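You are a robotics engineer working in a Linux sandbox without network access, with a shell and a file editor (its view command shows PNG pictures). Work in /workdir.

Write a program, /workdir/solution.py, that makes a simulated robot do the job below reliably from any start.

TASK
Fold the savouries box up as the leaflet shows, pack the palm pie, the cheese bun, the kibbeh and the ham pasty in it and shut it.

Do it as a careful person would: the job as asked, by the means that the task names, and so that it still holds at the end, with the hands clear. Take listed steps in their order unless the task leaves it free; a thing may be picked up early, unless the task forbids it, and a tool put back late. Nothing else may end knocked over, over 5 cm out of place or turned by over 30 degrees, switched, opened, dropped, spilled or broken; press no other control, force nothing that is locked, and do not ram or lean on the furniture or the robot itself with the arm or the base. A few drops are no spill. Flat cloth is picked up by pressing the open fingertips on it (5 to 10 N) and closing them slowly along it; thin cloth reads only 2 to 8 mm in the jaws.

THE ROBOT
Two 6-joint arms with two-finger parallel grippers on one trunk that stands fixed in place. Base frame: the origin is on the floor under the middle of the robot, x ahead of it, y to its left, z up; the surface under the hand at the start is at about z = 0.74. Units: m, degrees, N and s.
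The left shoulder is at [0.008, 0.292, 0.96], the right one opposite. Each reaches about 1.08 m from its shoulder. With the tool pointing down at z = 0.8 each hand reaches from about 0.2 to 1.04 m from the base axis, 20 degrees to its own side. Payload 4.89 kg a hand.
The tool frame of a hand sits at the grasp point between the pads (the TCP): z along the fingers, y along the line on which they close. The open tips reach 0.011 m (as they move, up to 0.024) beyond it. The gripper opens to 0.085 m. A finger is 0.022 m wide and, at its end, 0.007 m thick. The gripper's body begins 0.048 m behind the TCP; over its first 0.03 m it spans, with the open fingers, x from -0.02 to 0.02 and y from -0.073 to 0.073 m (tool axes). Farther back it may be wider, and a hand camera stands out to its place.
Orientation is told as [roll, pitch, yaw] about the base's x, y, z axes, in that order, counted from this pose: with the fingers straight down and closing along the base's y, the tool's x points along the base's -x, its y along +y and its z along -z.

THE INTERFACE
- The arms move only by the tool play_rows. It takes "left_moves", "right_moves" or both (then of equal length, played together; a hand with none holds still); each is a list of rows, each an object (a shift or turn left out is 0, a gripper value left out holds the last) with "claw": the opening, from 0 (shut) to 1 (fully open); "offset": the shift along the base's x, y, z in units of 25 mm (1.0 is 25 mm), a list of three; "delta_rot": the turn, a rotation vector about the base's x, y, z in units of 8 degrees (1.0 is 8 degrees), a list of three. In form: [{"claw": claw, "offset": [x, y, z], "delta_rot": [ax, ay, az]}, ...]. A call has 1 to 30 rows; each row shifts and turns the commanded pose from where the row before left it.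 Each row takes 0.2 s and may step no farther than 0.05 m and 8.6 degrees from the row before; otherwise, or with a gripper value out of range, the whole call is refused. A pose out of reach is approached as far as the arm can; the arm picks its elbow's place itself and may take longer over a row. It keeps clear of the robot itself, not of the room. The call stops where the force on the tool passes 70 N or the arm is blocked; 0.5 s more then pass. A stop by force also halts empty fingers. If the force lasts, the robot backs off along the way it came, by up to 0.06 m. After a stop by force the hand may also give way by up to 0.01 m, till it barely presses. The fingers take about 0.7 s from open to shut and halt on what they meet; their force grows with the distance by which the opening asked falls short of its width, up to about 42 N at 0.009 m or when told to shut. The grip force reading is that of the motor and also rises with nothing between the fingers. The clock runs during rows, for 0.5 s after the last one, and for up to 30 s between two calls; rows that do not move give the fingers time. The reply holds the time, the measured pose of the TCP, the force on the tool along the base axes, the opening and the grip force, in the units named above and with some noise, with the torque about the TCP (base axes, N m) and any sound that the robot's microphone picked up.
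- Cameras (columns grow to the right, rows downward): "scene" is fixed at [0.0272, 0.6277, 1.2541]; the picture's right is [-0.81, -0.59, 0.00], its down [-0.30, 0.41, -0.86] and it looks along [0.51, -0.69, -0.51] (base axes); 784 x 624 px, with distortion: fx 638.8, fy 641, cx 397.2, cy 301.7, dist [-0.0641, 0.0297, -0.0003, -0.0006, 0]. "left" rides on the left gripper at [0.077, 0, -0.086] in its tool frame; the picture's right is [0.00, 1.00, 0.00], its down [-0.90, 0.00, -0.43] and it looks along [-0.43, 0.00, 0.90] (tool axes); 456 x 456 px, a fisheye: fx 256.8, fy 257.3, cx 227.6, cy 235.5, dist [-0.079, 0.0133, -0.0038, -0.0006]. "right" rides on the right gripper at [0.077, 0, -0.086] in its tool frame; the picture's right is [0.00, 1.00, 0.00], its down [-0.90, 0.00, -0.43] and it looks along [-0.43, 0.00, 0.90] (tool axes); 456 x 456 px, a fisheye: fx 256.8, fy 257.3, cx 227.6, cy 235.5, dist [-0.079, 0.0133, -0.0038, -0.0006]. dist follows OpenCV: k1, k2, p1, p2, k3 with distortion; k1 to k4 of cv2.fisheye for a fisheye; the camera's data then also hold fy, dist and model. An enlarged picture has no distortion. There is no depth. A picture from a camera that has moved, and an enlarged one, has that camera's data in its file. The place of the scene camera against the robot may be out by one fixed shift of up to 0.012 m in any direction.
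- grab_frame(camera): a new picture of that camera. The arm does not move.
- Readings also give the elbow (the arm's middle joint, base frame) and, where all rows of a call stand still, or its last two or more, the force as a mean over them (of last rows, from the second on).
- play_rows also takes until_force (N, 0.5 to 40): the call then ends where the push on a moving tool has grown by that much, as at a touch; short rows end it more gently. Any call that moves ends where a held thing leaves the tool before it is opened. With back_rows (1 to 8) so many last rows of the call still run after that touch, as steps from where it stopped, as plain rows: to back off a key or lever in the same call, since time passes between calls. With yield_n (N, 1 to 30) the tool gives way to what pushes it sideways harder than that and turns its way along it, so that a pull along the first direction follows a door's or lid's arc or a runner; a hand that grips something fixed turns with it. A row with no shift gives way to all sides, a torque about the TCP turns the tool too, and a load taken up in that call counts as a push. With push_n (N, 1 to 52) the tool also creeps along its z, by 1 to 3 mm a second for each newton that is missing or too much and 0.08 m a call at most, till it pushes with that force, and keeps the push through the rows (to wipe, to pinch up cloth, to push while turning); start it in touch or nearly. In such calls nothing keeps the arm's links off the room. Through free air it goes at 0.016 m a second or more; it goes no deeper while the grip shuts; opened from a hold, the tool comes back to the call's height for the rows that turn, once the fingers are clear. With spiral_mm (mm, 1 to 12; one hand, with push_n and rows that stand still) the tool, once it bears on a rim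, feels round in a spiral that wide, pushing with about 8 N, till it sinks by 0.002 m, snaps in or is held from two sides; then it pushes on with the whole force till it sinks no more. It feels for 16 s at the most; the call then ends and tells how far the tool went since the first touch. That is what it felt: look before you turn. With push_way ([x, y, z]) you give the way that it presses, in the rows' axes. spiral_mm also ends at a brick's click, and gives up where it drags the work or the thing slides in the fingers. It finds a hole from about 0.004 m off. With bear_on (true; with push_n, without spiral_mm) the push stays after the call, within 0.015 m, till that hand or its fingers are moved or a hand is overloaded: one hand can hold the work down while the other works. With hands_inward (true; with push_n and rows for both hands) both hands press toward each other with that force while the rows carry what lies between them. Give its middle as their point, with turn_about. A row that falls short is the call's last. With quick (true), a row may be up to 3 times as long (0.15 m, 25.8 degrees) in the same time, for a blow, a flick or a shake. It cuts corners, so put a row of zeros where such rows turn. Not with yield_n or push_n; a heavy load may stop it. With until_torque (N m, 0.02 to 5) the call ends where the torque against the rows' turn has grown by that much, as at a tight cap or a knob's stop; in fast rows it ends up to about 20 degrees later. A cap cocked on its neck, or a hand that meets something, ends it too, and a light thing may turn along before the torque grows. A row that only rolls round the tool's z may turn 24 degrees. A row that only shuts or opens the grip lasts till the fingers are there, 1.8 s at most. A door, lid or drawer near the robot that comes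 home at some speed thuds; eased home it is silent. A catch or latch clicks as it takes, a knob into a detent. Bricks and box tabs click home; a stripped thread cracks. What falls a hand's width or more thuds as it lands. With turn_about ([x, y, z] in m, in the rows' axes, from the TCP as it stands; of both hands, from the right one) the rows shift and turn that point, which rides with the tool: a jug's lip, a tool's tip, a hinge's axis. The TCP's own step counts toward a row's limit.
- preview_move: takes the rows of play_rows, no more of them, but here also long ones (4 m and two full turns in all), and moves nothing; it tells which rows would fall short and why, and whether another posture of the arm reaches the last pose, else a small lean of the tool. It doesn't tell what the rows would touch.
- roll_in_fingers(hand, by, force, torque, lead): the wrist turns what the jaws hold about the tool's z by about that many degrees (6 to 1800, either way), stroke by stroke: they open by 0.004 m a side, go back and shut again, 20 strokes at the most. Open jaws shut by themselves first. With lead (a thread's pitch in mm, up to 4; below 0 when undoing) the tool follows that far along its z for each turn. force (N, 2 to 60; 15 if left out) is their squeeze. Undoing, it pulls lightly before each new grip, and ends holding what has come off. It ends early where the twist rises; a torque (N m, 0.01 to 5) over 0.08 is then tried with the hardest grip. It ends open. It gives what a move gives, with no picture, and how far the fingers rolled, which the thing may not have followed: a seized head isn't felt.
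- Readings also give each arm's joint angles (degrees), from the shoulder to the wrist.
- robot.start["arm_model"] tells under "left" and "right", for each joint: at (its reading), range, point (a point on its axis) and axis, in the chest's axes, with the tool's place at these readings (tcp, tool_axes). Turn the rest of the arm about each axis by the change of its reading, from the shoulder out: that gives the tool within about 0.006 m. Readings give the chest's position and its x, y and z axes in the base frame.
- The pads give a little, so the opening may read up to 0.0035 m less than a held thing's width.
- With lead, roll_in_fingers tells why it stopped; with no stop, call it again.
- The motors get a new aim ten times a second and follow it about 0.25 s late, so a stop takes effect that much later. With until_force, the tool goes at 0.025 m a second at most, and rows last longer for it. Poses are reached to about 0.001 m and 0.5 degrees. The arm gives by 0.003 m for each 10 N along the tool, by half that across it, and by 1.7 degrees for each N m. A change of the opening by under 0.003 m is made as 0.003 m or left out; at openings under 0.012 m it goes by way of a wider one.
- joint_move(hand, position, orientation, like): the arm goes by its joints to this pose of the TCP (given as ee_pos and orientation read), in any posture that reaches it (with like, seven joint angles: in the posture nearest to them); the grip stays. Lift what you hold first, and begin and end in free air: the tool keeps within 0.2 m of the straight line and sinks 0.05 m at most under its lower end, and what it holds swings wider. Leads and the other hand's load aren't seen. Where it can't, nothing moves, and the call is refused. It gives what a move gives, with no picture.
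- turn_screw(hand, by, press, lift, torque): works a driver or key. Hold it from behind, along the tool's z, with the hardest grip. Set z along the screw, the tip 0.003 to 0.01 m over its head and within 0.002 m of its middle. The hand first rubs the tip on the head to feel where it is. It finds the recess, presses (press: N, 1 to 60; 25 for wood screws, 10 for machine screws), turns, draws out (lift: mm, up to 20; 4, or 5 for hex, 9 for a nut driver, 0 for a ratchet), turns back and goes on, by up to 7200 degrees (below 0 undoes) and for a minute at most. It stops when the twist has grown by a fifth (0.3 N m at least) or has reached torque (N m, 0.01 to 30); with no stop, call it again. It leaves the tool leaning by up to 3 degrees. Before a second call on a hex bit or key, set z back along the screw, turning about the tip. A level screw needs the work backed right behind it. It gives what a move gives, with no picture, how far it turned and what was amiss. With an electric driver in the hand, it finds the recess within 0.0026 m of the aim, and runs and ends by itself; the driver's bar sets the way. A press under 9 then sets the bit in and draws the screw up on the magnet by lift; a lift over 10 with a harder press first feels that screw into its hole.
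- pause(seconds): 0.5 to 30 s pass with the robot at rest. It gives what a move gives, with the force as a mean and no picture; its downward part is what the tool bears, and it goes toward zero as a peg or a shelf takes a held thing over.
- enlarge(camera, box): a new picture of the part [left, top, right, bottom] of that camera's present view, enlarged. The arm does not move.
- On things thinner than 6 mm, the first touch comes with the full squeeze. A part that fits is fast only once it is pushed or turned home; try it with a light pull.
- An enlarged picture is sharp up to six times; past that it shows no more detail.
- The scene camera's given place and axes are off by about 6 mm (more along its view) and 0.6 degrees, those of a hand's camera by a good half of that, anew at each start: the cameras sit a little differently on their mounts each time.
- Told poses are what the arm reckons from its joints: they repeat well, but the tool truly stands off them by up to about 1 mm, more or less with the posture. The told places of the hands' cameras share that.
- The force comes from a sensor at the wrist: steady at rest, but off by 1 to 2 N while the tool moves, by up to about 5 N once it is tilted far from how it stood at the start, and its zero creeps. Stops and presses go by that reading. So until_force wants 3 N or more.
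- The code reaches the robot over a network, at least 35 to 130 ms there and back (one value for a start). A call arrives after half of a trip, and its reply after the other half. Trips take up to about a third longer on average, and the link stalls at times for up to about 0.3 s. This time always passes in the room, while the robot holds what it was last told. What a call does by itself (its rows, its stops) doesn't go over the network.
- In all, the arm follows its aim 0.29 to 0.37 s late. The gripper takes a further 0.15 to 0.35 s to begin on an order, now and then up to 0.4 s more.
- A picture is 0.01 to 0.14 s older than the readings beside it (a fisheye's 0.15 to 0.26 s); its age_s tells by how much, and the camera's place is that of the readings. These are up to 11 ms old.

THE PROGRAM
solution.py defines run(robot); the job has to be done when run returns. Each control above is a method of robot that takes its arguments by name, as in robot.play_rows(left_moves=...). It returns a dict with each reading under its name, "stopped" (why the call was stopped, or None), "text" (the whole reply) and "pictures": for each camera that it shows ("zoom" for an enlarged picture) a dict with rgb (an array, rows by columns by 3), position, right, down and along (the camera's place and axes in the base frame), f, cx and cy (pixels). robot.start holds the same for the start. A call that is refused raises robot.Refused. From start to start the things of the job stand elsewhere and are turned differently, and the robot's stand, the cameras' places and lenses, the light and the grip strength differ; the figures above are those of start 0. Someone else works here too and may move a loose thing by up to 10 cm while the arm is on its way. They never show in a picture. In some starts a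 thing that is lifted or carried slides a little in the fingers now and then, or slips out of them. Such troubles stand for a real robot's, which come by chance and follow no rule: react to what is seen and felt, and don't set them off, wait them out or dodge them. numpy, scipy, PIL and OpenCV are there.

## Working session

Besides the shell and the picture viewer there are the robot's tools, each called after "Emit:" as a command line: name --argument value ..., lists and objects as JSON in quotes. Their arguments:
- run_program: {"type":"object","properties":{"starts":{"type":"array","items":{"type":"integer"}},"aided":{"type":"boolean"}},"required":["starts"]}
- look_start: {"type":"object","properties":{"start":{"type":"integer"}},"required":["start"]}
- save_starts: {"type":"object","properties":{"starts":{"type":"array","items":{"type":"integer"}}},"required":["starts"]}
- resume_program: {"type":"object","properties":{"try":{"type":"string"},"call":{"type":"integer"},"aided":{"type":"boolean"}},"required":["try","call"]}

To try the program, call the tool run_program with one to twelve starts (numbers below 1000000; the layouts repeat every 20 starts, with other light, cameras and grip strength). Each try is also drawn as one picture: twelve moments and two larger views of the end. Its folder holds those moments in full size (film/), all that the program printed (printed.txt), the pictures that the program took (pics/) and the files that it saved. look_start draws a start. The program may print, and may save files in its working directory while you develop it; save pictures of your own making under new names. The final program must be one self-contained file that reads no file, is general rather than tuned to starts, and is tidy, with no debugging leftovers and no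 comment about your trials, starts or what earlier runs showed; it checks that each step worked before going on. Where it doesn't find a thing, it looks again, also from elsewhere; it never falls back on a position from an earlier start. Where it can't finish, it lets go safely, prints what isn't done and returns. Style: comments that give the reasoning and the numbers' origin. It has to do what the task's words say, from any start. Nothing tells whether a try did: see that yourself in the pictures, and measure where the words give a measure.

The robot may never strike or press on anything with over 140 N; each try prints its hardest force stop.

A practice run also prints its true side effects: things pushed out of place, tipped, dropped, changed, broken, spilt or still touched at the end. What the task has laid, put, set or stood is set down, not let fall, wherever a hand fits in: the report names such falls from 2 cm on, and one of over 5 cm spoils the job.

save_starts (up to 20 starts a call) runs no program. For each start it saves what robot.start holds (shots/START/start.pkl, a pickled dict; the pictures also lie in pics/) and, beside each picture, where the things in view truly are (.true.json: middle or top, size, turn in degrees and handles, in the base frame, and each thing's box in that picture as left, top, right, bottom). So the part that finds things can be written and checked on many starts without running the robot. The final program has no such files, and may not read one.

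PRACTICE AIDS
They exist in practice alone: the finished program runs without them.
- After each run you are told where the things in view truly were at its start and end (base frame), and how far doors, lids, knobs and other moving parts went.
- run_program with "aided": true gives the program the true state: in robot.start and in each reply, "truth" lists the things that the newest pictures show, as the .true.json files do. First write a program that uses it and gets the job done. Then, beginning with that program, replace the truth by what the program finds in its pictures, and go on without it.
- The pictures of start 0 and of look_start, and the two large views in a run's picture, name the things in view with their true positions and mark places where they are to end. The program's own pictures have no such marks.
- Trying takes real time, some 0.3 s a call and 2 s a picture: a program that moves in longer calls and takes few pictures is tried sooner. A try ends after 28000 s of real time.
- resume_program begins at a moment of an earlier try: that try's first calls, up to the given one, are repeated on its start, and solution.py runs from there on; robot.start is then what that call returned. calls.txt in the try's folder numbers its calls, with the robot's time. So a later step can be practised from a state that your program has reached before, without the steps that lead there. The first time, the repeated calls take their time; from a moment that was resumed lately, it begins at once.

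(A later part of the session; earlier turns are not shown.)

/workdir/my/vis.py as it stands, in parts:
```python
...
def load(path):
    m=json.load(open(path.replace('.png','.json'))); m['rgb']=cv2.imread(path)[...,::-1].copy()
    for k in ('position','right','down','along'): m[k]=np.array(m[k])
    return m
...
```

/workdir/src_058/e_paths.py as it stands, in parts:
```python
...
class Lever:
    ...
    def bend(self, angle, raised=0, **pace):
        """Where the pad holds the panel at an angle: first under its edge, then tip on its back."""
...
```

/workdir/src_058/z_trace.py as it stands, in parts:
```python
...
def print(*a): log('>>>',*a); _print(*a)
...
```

```bash
cd /workdir && ./lg 058 40 "DONE 8" | cut -c1-200 | head -150
```

```text
== DONE 8 raise the lid at call 180, 369s
  plan (476 -38 24) -> (480 -45 0) [42] 3.4s
#181 374s slide_to:1318<make_room L(1 260 179)w85  
#182 376s slide_to:1319<make_room R(-81 -10 119)w71  
      trim right [ 0.4 -0.2 -1.5] 0.4deg
  see#186  [e259 d0.2 b0.000] err(1.1 -0.5 -0.2)  0.3s 
#187 383s slide_to:1321<make_room R(-81 -10 22)w3g31.2  
#188 390s slide_to:1327<make_room L(1 260 178)w85 R(-81 -10 124)w71  
  see#192  [e407 d0.2 b0.000] err(0.7 -0.2 -0.2)  0.4s 
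#193 395s park:1274<pack L(1 260 254)w85 R(0 -270 254)w84  
#194 398s find:1526<pack R(-48 -292 139)w84  
      trim right [-1.1 -1.   0.3] 0.2deg
  food#196 palm pie foot 3.0 (384 -281 107) err(1.2 1.8 0.0) true in box(-99 -238 18) tilt 0
#197 402s pick:1586<pack R(-98 -236 60)w64  
  food#199 palm pie foot 4 (383 -282 55) err(0.4 1.2 0.0) true in box(-99 -238 18) tilt 0
#200 405s lower_round:1553<pick R(-98 -236 7)w64  
      lower_round asked 65.0 -> 64.4 g0.0 Fz0.6 z6.8
#202 407s lower_round:1558<pick R(-98 -237 5)w64  
      lower_round asked 65.0 -> 64.4 g0.0 Fz0.5 z5.0
#204 409s lower_round:1558<pick R(-98 -237 4)F(-0 -0 3)w65  
      lower_round asked 65.0 -> 64.7 g0.2 Fz3.5 z3.9
#206 412s lower_round:1564<pick R(-98 -237 13)w64  
   ! 207 stopped in row 6 (right hand): the held thing left the tool; the commanded pose is now the measured one
#208 416s close_gently:1571<pick R(-98 -237 9)w50g1.4  
      close_gently asked 49.3 -> 49.9 g1.0 Fz-0.1 z9.3
#210 422s pack:1657 R(27 -23 75)w50g1.3  
  see#214  [e441 d0.1 b0.000] err(0.9 0.9 -0.1)  0.3s 
  food#214 palm pie foot 68.96171959905928 (508 -67 49) err(0.0 1.0 0.0) true in box(27 -25 84) tilt 0
#215 425s set_down:1623<pack R(27 -23 38)w50g1.5  
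#216 427s set_down:1627<pack R(27 -23 10)w50g1.3  
#217 431s set_down:1629<pack R(27 -23 121)w58  
  see#221  [e520 d0.2 b0.000] err(0.7 1.0 -0.1)  0.3s 
  food#221 palm pie foot 3.0 (509 -66 76) err(0.1 0.9 0.0) true in box(28 -24 17) tilt 0
== DONE 9 pack the palm pie at call 221, 432s
#222 435s park:1274<pack L(-0 259 254)w85 R(-1 -270 254)w85  
#223 439s find:1526<pack R(-48 -293 140)w85  
  food#225 cheese bun foot 3.0 (373 -365 107) err(1.0 0.5 0.0) true in box(-110 -321 18) tilt 0
#226 442s pick:1586<pack R(-110 -321 61)w57  
  food#228 cheese bun foot 4 (373 -365 -147) err(0.6 -0.3 0.0) true in box(-110 -321 18) tilt 0
#229 445s lower_round:1553<pick R(-110 -322 7)w57  
      lower_round asked 57.0 -> 56.9 g0.0 Fz0.6 z7.7
#231 447s lower_round:1558<pick R(-110 -322 5)w57  
      lower_round asked 57.0 -> 56.9 g0.0 Fz0.6 z5.7
#233 449s lower_round:1558<pick R(-110 -322 4)w57  
      lower_round asked 57.0 -> 56.9 g0.3 Fz3.0 z3.9
#235 452s lower_round:1564<pick R(-110 -322 12)w57  
#236 454s close_gently:1571<pick R(-110 -322 10)w41g1.8  
      close_gently asked 41.5 -> 41.3 g1.6 Fz0.4 z10.1
#238 462s pack:1657 R(25 34 76)w41g1.3  
  see#242  [e380 d0.2 b0.000] err(0.8 0.9 -0.1)  0.3s 
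  food#242 cheese bun foot 69.49471460863052 (505 -8 78) err(0.9 1.1 0.0) true in box(23 34 84) tilt 0
#243 465s set_down:1623<pack R(26 34 39)w41  
>>> pack the cheese bun: the cheese bun slipped out
#244 470s back_off:1281<_back L(0 260 319)w85 R(25 33 244)w42g1.8  
#245 471s back_off:1286<_back L(-0 310 319)w85 R(26 -17 244)w41g1.8  
#246 473s park:1274 L(-1 260 254)w85 R(1 -140 242)w42g2.0  
  see#250  [e526 d0.3 b0.000] err(1.2 -0.3 -0.1)  0.3s 
  see#254  [e518 d0.3 b0.000] err(1.2 -0.3 -0.1)  0.3s 
  food#254 cheese bun foot 236.05036311508056 (481 -183 96) err(-0.3 1.3 0.0) true in box(-1 -139 251) tilt 0
  see#258  [e520 d0.3 b0.000] err(1.2 -0.3 -0.1)  0.3s 
  food#258 cheese bun foot 236.05036311508056 (481 -183 95) err(-0.3 1.4 0.0) true in box(-1 -139 251) tilt 0
#259 482s set_down:1623<pack R(26 35 38)w42g2.2  
#260 484s set_down:1627<pack R(26 35 9)w42g1.5  
#261 488s set_down:1629<pack R(26 35 119)w50  
  see#265  [e488 d0.2 b0.000] err(0.7 0.6 -0.0)  0.3s 
  food#265 cheese bun foot 3.0 (507 -10 79) err(1.0 0.3 0.0) true in box(25 34 17) tilt 0
== DONE 10 pack the cheese bun at call 265, 489s
#266 492s park:1274<pack L(-1 260 254)w85 R(-0 -270 254)w85  
#267 496s find:1526<pack R(-46 -292 139)w85  
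  food#269 kibbeh foot 3.0 (467 -293 166) err(1.2 1.2 3.7) true in box(-15 -250 18) tilt 0
#270 499s pick:1586<pack R(-13 -248 60)w45  
  food#272 kibbeh foot 4 (467 -292 163) err(0.7 1.6 0.8) true in box(-15 -250 18) tilt 0
#273 502s lower_round:1553<pick R(-14 -248 7)w45  
      lower_round asked 45.0 -> 45.2 g0.0 Fz0.4 z7.3
#275 504s lower_round:1558<pick R(-14 -248 5)w45  
      lower_round asked 45.0 -> 45.2 g0.0 Fz0.7 z4.6
#277 506s lower_round:1558<pick R(-14 -248 4)F(-1 -0 4)w45  
      lower_round asked 45.0 -> 45.2 g0.0 Fz4.6 z3.8
#279 509s lower_round:1564<pick R(-14 -248 12)w45  
#280 511s close_gently:1571<pick R(-14 -248 10)w32g2.2  
      close_gently asked 31.7 -> 32.4 g2.1 Fz-0.3 z10.0
#282 516s pack:1657 R(-32 -31 75)w32g2.2  
  see#286  [e432 d0.2 b0.000] err(0.8 0.3 -0.2)  0.3s 
  food#286 kibbeh foot 68.66077611717617 (449 -76 52) err(0.0 0.3 0.1) true in box(-32 -32 83) tilt 0
#287 520s set_down:1623<pack R(-32 -32 37)w32g2.4  
#288 522s set_down:1627<pack R(-32 -32 9)w32g1.7  
#289 525s set_down:1629<pack R(-32 -32 117)w38  
  see#293  [e537 d0.2 b0.000] err(0.7 0.4 -0.1)  0.3s 
  food#293 kibbeh foot 3.0 (450 -76 52) err(-0.2 0.7 -0.1) true in box(-31 -33 17) tilt 0
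== DONE 11 pack the kibbeh at call 293, 526s
#294 530s park:1274<pack L(-0 261 254)w85 R(1 -269 254)w84  
#295 534s find:1526<pack R(-46 -291 138)w84  
  food#297 ham pasty foot 3.0 (456 -376 180) err(0.5 -0.5 -2.1) true in box(-27 -332 15) tilt 0
#298 536s pick:1586<pack R(-26 -331 59)w49  
  food#300 ham pasty foot 4 (455 -376 -179) err(-0.2 -0.3 -0.9) true in box(-27 -332 15) tilt 0
#301 540s lower_round:1553<pick R(-26 -331 7)w49  
      lower_round asked 49.0 -> 49.1 g0.1 Fz0.7 z6.9
#303 542s lower_round:1558<pick R(-26 -331 5)w49  
      lower_round asked 49.0 -> 49.1 g0.1 Fz0.7 z5.0
#305 544s lower_round:1558<pick R(-26 -331 4)F(-1 -0 5)w49  
      lower_round asked 49.0 -> 49.1 g0.8 Fz5.8 z3.9
#307 546s lower_round:1564<pick R(-26 -331 7)w49  
#308 549s close_gently:1571<pick R(-26 -331 5)w37g0.9  
      close_gently asked 35.9 -> 36.7 g0.5 Fz0.3 z4.8
#310 553s close_gently:1571<pick R(-26 -331 5)w36g2.4  
      close_gently asked 35.4 -> 35.9 g2.8 Fz0.3 z4.8
#312 561s pack:1657 R(-31 30 74)w36g2.6  
  see#316  [e427 d0.2 b0.000] err(0.4 0.5 -0.0)  0.4s 
  food#316 ham pasty foot 73.72290155536984 (450 -17 51) err(-0.3 -0.7 -2.2) true in box(-31 28 85) tilt 0
#317 564s set_down:1623<pack R(-31 30 38)w36g2.8  
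#318 566s set_down:1627<pack R(-31 30 7)w36g3.4  
#319 570s set_down:1629<pack R(-31 30 118)w42  
  see#323  [e505 d0.2 b0.000] err(0.6 0.3 -0.0)  0.4s 
  food#323 ham pasty foot 3.0 (451 -16 52) err(0.7 -1.4 -1.0) true in box(-31 29 14) tilt 0
== DONE 12 pack the ham pasty at call 323, 571s
#324 574s park:1274<missing L(-0 260 254)w85 R(1 -140 254)w85  
  see#328  [e609 d0.3 b0.000] err(1.6 -0.4 -0.2)  0.3s 
  food#328 palm pie foot 3.0 (511 -65 105) err(2.0 1.7 0.0) true in box(27 -22 17) tilt 0
  food#328 cheese bun foot 3.0 (509 -10 80) err(2.6 0.4 0.0) true in box(24 35 17) tilt 0
  food#328 kibbeh foot 3.0 (452 -76 58) err(2.0 1.2 5.6) true in box(-32 -32 17) tilt 0
  food#328 ham pasty foot 3.0 (453 -18 57) err(3.0 -3.0 3.6) true in box(-32 30 14) tilt 0
#329 577s park:1274<shut L(-0 260 254)w85 R(1 -140 254)w85  
#330 579s shut:1466 R(1 -110 105)w70  
  see#334  [e537 d0.2 b0.000] err(0.9 -0.1 -0.2)  0.3s 
#336 590s shut:1469 L(-1 57 74)w85 R(1 -93 36)w70 BW=90 lid=46 
#337 591s shut:1471 L(-1 52 69)w85g0.8 lid=56 LF=49 
#338 593s shut:1471 L(-2 48 64)w85g0.5 lid=64 
#339 598s shut:1474 R(1 -81 56)F(-1 -2 6)w70g1.0 LF=100 
#340 603s shut:1476 L(-1 48 56)F(-0 1 3)w85g1.2 R(1 -81 56)F(-1 -2 6)w71g1.2 BW=87 lid=82 LF=96 
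#341 605s shut:1478 R(1 -100 109)w70 LF=93 
#342 607s shut:1479 L(-1 46 52)w85g1.1 lid=87 
#343 610s shut:1480 R(1 -55 60)w70 lid=92 LF=88 
#344 612s shut:1481 L(-2 116 147)w85  
#345 616s shut:1482 L(-0 259 179)w85 R(1 -55 57)w70  
#346 619s shut:1485 R(1 -139 180)w85  
  see#351  [e557 d0.2 b0.000] err(1.2 -0.3 -0.1) LF=92/87 1.0s 
== DONE 13 shut the lid at call 351, 624s
>>> The box is folded, packed and shut.
```

View /workdir/runs/058_start40/film.png

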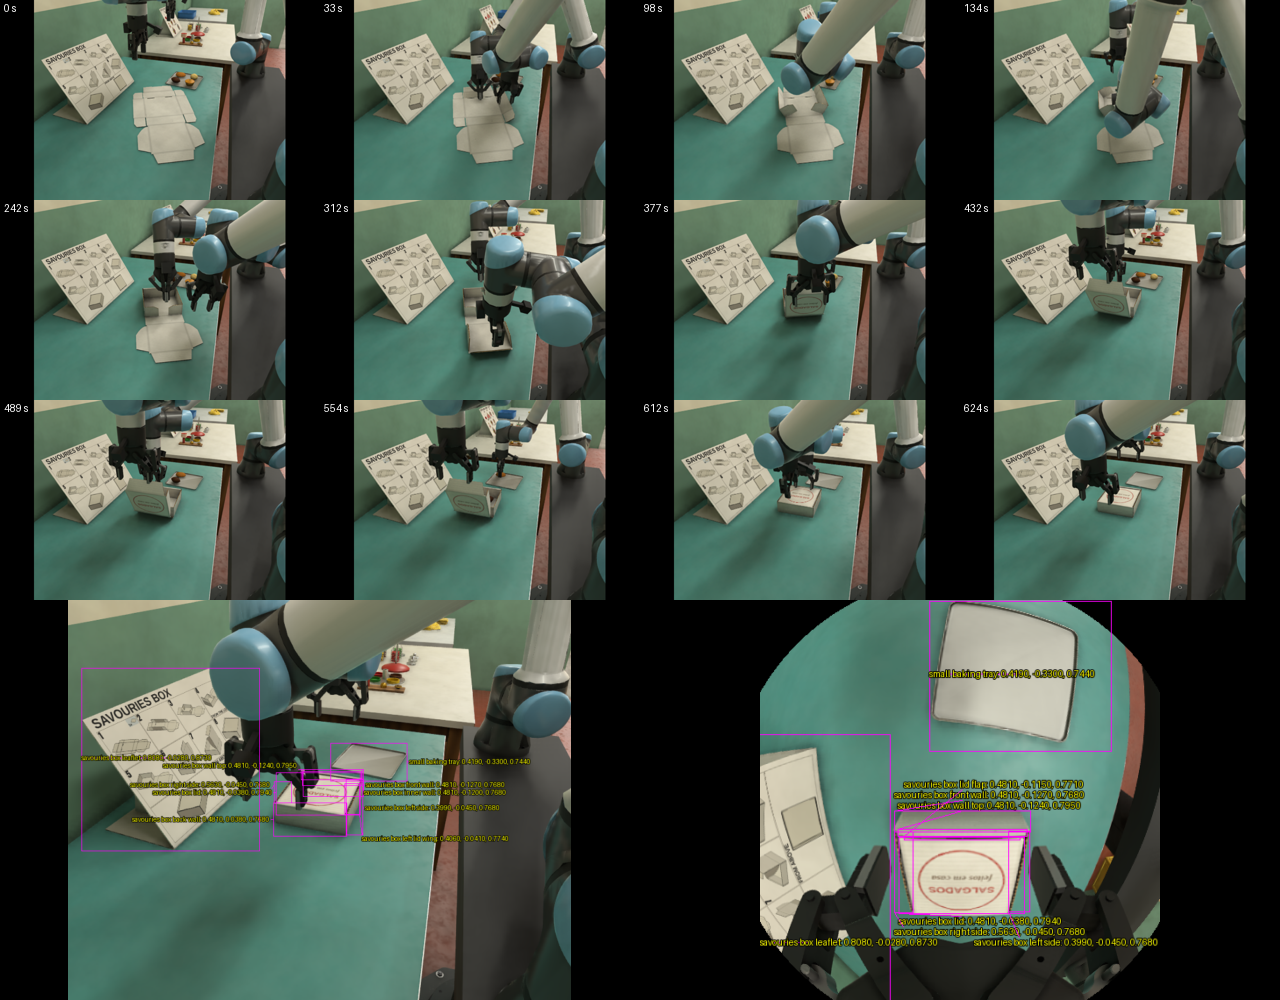

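```bash
cd /workdir && ls my/*.png pics | head -60; ls runs | head -30; head -5 runs/058_start40/calls.txt | cut -c1-300; cat my/env.py; cat dv.py; cat my/x3.py
```

```text
my/grip.png
my/lay.png
my/leaf.png
my/rect.png
my/scenes.png
my/scenes0.png
my/scenes1.png
my/sheet.png

pics:
002_start2
003_start1
004_start1
005_start1
006_start1
007_start1
008_start1
009_start1
010_start1
011_start1
012_start1
013_start1
014_start1
015_start1
016_start1
017_start9
018_start1
019_start13
020_start13
021_start13
022_start13
023_start13
024_start13
025_start13
026_start13
027_start13
028_start13
029_start13
030_start13
031_start13
1 3.3 s play_rows
2 4.4 s pause
3 4.5 s grab_frame
4 4.7 s grab_frame
5 7.7 s play_rows
import sys,pickle,time,glob,json,os
exec(''.join(open(f).read() for f in sorted(glob.glob('/workdir/src/[a-y]_*.py')) if 'tmp' not in f))
sys.path.insert(0,'/workdir/my'); from lay import things
np.set_printoptions(precision=1,suppress=True,linewidth=200)
def loadpic(f):
    m=json.load(open(f.replace('.png','.json'))); m['rgb']=cv2.imread(f)[...,::-1].copy(); return m
def loadviews(d,mounts=None,sel=slice(None)):
    mounts=mounts if mounts is not None else {c:np.zeros(6) for c in MOUNT_ERROR}
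    return [View(f.split('_')[-1][:-4],loadpic(f),mounts[f.split('_')[-1][:-4]]) for f in sorted(glob.glob(d+'/pics/*.png'))[sel]]
def overlay(v,box,k=1.5,reach=3):
    im=cv2.resize(np.uint8(v.rgb[...,::-1]),None,fx=k,fy=k,interpolation=cv2.INTER_CUBIC)
    for r in box.faces()[1::2]: cv2.polylines(im,[np.int32((v.project(r)+.5)*k*8-4)],True,(255,120,0),1,cv2.LINE_AA,3)
    for p in find_edges(v,box,reach)[2]: cv2.circle(im,tuple(np.int32((p+.5)*k*8-4).tolist()),8,(0,0,255),-1,cv2.LINE_AA,3)
    return im
def sheet(ims,c,f='/workdir/my/sheet.png'):
    H=min(i.shape[0] for i in ims); ims=[cv2.resize(i,(H,H),interpolation=cv2.INTER_AREA) if i.shape[:2]!=ims[0].shape[:2] and ims[0].shape[0]==ims[0].shape[1] else i for i in ims]
    while len(ims)%c: ims.append(ims[0]*0)
    cv2.imwrite(f,np.vstack([np.hstack(ims[i:i+c]) for i in range(0,len(ims),c)]))

def seen(run,start):
    d=glob.glob(f'/workdir/runs/{run}_start{start}')[0]; S=pickle.load(open(d+'/seen.pkl','rb'))
    calls=[l.split() for l in open(d+'/calls.txt')]; out={}
    pics=sorted(glob.glob(d+'/pics/*.png'),key=lambda f:int(f.split('/')[-1].split('_')[0]))
    for s in S:
        n=sum(c[3]=='grab_frame' and int(c[0])>s['call'] for c in calls)
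        s['files']=pics[len(pics)-n-3:len(pics)-n]; out[s['call']]=s
    return out
def unpack(s):
    views=[View(f.split('_')[-1][:-4],loadpic(f),s['mounts'][f.split('_')[-1][:-4]]) for f in s['files']]
    room=Room(); room.edges=s['room'][0]; room.tray=Box(*s['room'][1]); room.leaflet=Box(*s['room'][2])
    for k in('before','after','true'):
        if s[k] and 'inner wall' in s[k][3]: s[k][3]['wall top']=(s[k][3].pop('inner wall')+s[k][3].get('wall top',0))/2
    if s['args'] and 'inner wall' in s['args'][0]: e=s['args'][0]; e['wall top']=(e.pop('inner wall')+e['wall top'])/2
    return views,room,Box(*s['before']),Box(*s['after']),s['true'] and Box(*s['true'])
def crop(v,box,k=1.0,H=456):
    if v.camera!='scene': return overlay(v,box,1)
    c=v.project(box.to_world(vec(0,60,20))); im=overlay(v,box,1.9); x,y=np.clip(np.int32(c*1.9-H/2),0,[im.shape[1]-H,im.shape[0]-H]); return im[y:y+H,x:x+H]
#!/usr/bin/env python3
"""dv.py [from=RUN:CALL] [stop=N] [tries=N]: development build"""
import sys,glob,pickle,base64,subprocess
o=dict(a.split('=') for a in sys.argv[1:])
s=''.join(open(f).read() for f in sorted(glob.glob('/workdir/src/[a-z]_*.py')))
F=[]
for x in filter(None,o.get('from','').split(',')):
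    r,k,c=x.split(':'); d=glob.glob(f'/workdir/runs/{r}*start{k}')[0]; S=pickle.load(open(d+'/states.pkl','rb'))
    S[int(c)][1]['box'][3].pop('inner wall',None)
    F.append((int(c),S[int(c)],S['first'],[float(l.split()[1]) for l in open(d+'/calls.txt') if l.split()[0]==c][0]))
fr=f"pickle.loads(base64.b64decode({base64.b64encode(pickle.dumps(F))!r}))"
s+=f"\n_FROMS={fr}\n_STOP={o.get('stop',99)}\n_TRIES={o.get('tries',9)}\n"
s+=open(o['extra']).read() if 'extra' in o else ''
open('/workdir/solution.py','w').write(s); compile(s,'solution.py','exec')
def _steps(s):
    def test():
        a=s.arms; h=s.packer; spy=s.robot
        # free air: how do the fingers follow small orders?
        o=[]
        for w in (50,53.5,49.4,52.3,48.8,51.7,48.2,47.6,47,44,41):
            _amove(a,{h:[Way(width=w)]},WORLD); r=(a.opening(h),a.squeeze(h)); a.settle(); o.append(f'{w}:{r[0]:.1f}/{r[1]:.1f}>{a.opening(h):.1f}/{a.squeeze(h):.1f}')
        log('free',*o)
        _settle=Arms.settle
        def st(q,seconds=0.5):
            _settle(q,seconds)
            if q.opening(h)<60: log(f'      asked {q.widths[h]} -> {q.opening(h):.1f} g{q.squeeze(h):.1f} Fz{q.force(h,WORLD)[2]:.1f}',{k:v for k,v in spy.T.get(food.name,{}).items() if k not in('name','box','centre','yaw')})
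        Arms.settle=st
        for food in FOODS[1:2]:
            s.park(130); place,view=s.find(food); s.pick(food,place,view)
            a.move({h:[Way(by=Z*30,step=10),Way(rows=10)]},WORLD); s.look(h); a.settle()
            a.move({h:[Way(by=-Z*30,step=5)]},WORLD); a.loaded=None
            a.move({h:[Way(width=food.width+8),Way(rows=4),Way(by=Z*60)]},WORLD); s.look(h); a.settle()
    return [Step('test',test,None)]
Job.steps=_steps
Job.make_room=lambda s,n:None
```

```bash
cd /workdir && ls runs/00[0-3]*/pics | head -60
```

```text
runs/002_start2/pics:
000_left.json
000_left.png
000_right.json
000_right.png
000_scene.json
000_scene.png
001_zoom.json
001_zoom.png
002_zoom.json
002_zoom.png
003_zoom.json
003_zoom.png
004_zoom.json
004_zoom.png
005_zoom.json
005_zoom.png
006_zoom.json
006_zoom.png
007_zoom.json
007_zoom.png
008_zoom.json
008_zoom.png
009_zoom.json
009_zoom.png
010_zoom.json
010_zoom.png
011_zoom.json
011_zoom.png

runs/003_start1/pics:
000_left.json
000_left.png
000_right.json
000_right.png
000_scene.json
000_scene.png
```

View /workdir/my/leaf.png

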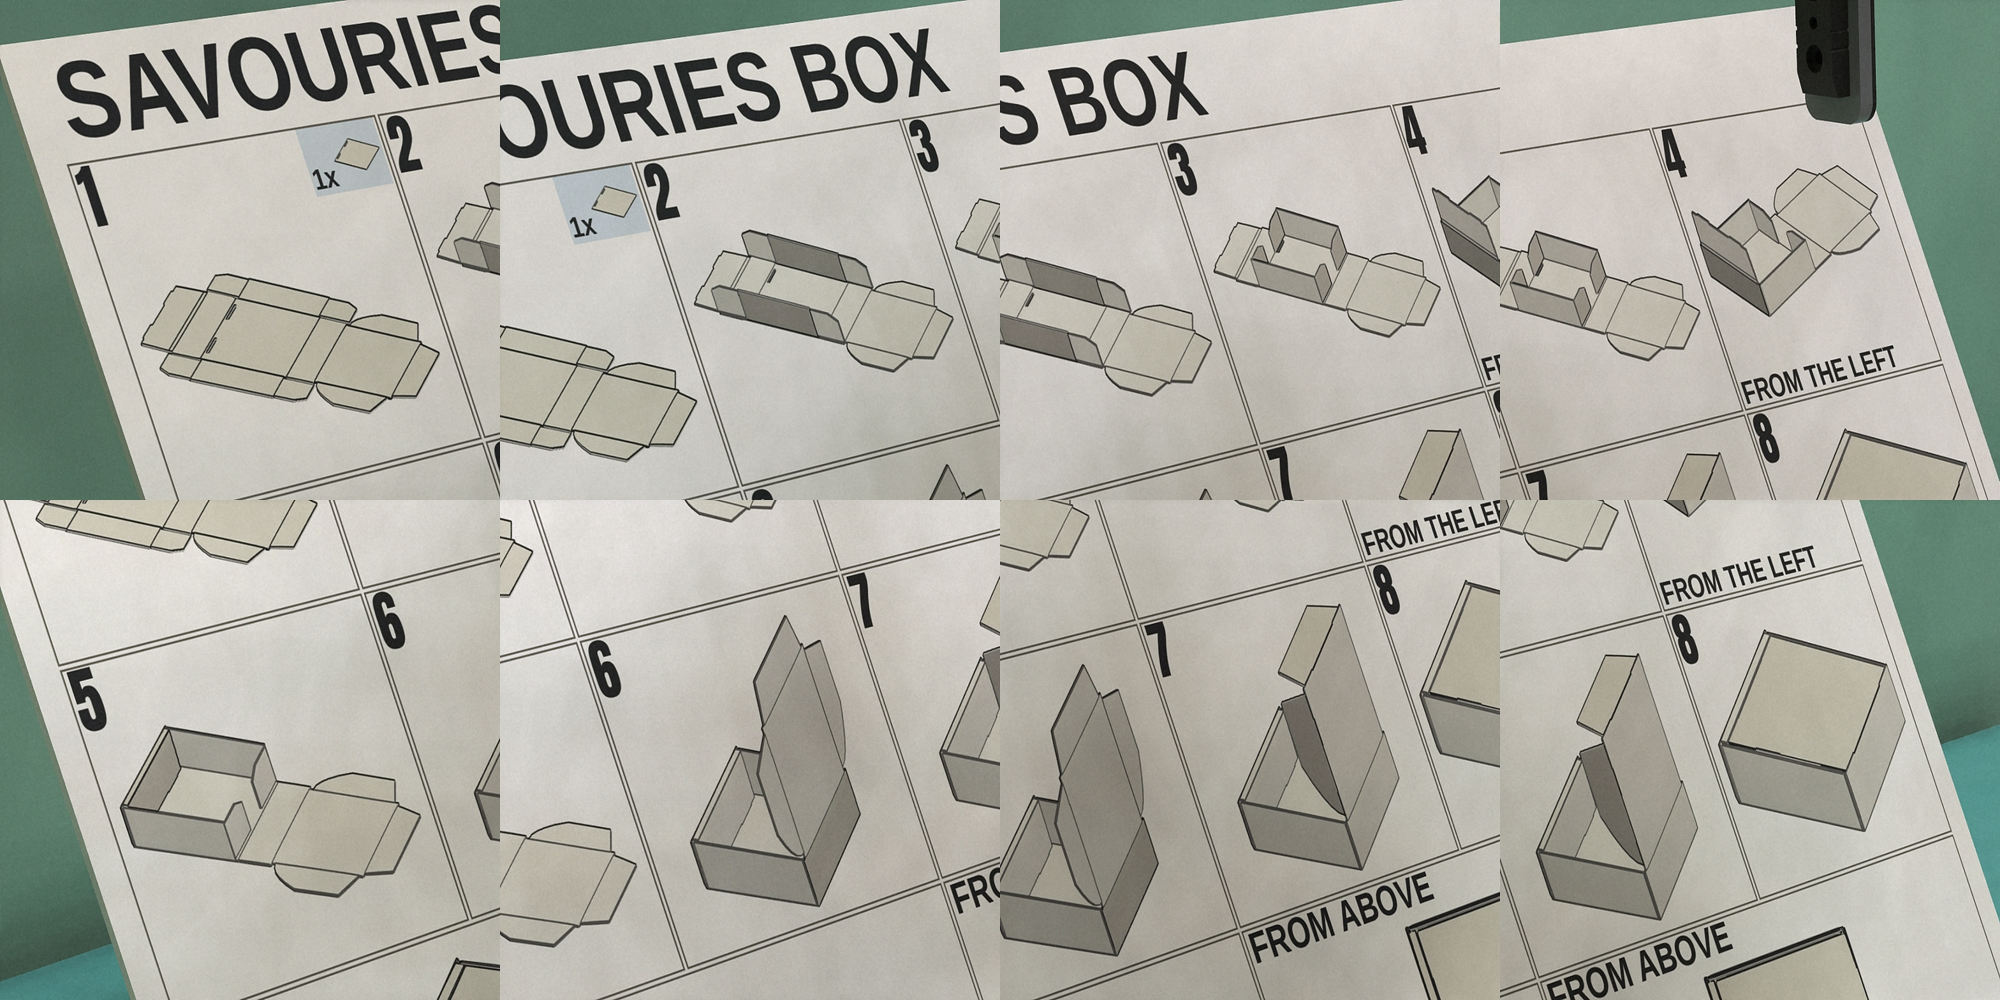

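```bash
cd /workdir
cat my/ed.py; grep -h "DONE 4" runs/058_start*/log.txt; cat my/t5.py; python - <<'E'
import json,glob
f=sorted(glob.glob('/workdir/shots/0/pics/*scene.true.json'))[0]
d=json.load(open(f)); 
for t in (d if isinstance(d,list) else d.get('things',d)):
    if t['name'] in('savouries box','savouries box back wall'): print(t)
E
```

```text
def sub(p,*pairs):
    p='/workdir/src/'+__import__('glob').glob(p+'_*.py',root_dir='/workdir/src')[0]; s=open(p).read()
    for a,b in zip(pairs[::2],pairs[1::2]):
        assert s.count(a)==1,(p,a,s.count(a)); s=s.replace(a,b)
    open(p,'w').write(s)
def span(p,a,b,new):
    p='/workdir/src/'+__import__('glob').glob(p+'_*.py',root_dir='/workdir/src')[0]; s=open(p).read()
    i=s.index(a); j=s.index(b,i) if b else len(s); open(p,'w').write(s[:i]+new+s[j:])
== DONE 4 lock the front wall at call 141, 267s
== DONE 4 lock the front wall at call 113, 233s
== DONE 4 lock the front wall at call 140, 277s
== DONE 4 lock the front wall at call 114, 237s
== DONE 4 lock the front wall at call 152, 286s
== DONE 4 lock the front wall at call 164, 306s
== DONE 4 lock the front wall at call 140, 275s
== DONE 4 lock the front wall at call 126, 261s
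exec(open('/workdir/my/env.py').read())
RO=pickle.load(open('my/rooms.pkl','rb'))
AFTER=[None,{('side',-1):68,('side',1):68},{('ear',-1,1):90,('ear',1,1):90},{('ear',-1,-1):90,('ear',1,-1):90},{n:90 for n in LOCKED},{('wing',-1):100},{('wing',1):100},{'flap':48},{'back wall':41,'lid':26},{},{},{},{},{}]
for k in range(20):
    b,e,t,l=RO[k]; j=Job.__new__(Job); r=j.room=Room(); r.edges=e; r.tray=Box(*t); r.leaflet=Box(*l); j.box=Box(*b); t0=time.time()
    S=j.steps(); lev=[c.cell_contents for c in S[0].do.__closure__ if isinstance(c.cell_contents,Lever)][0]; out=f'{k} {np.int32(b)} {lev.name[1]},{int(lev.camera[1])}:'
    def slide(goal): global out; out+=f' [{goal.x:.0f},{goal.y:.0f},{goal.yaw:.0f}]'; j.box=goal
    j.slide_to=slide
    for i,s in enumerate(S):
        try: j.make_room([q.needs for q in S[i:]])
        except Trouble: out+=' !!'
        if i<9 or i==13: out+=f' {j.margin(s.needs):.0f}'
        j.box=j.box.bent(AFTER[i] if i else {lev.name:68})
    print(out,f'{time.time()-t0:.0f}s')
{'name': 'savouries box', 'centre': [0.471, -0.036, 0.741], 'size': [0.163, 0.163, 0.003], 'yaw': 25.0, 'tilt': 0, 'foot_top_z': [0.74, 0.743], 'box': [353, 294, 482, 368]}
{'name': 'savouries box back wall', 'centre': [0.425, 0.062, 0.741], 'moves': 'turns', 'axis': [0.91, 0.42, 0.0], 'pivot': [0.436, 0.038, 0.741], 'now': -0.0, 'shut_open': [90.0, 0.0], 'box': [343, 352, 471, 392]}
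```

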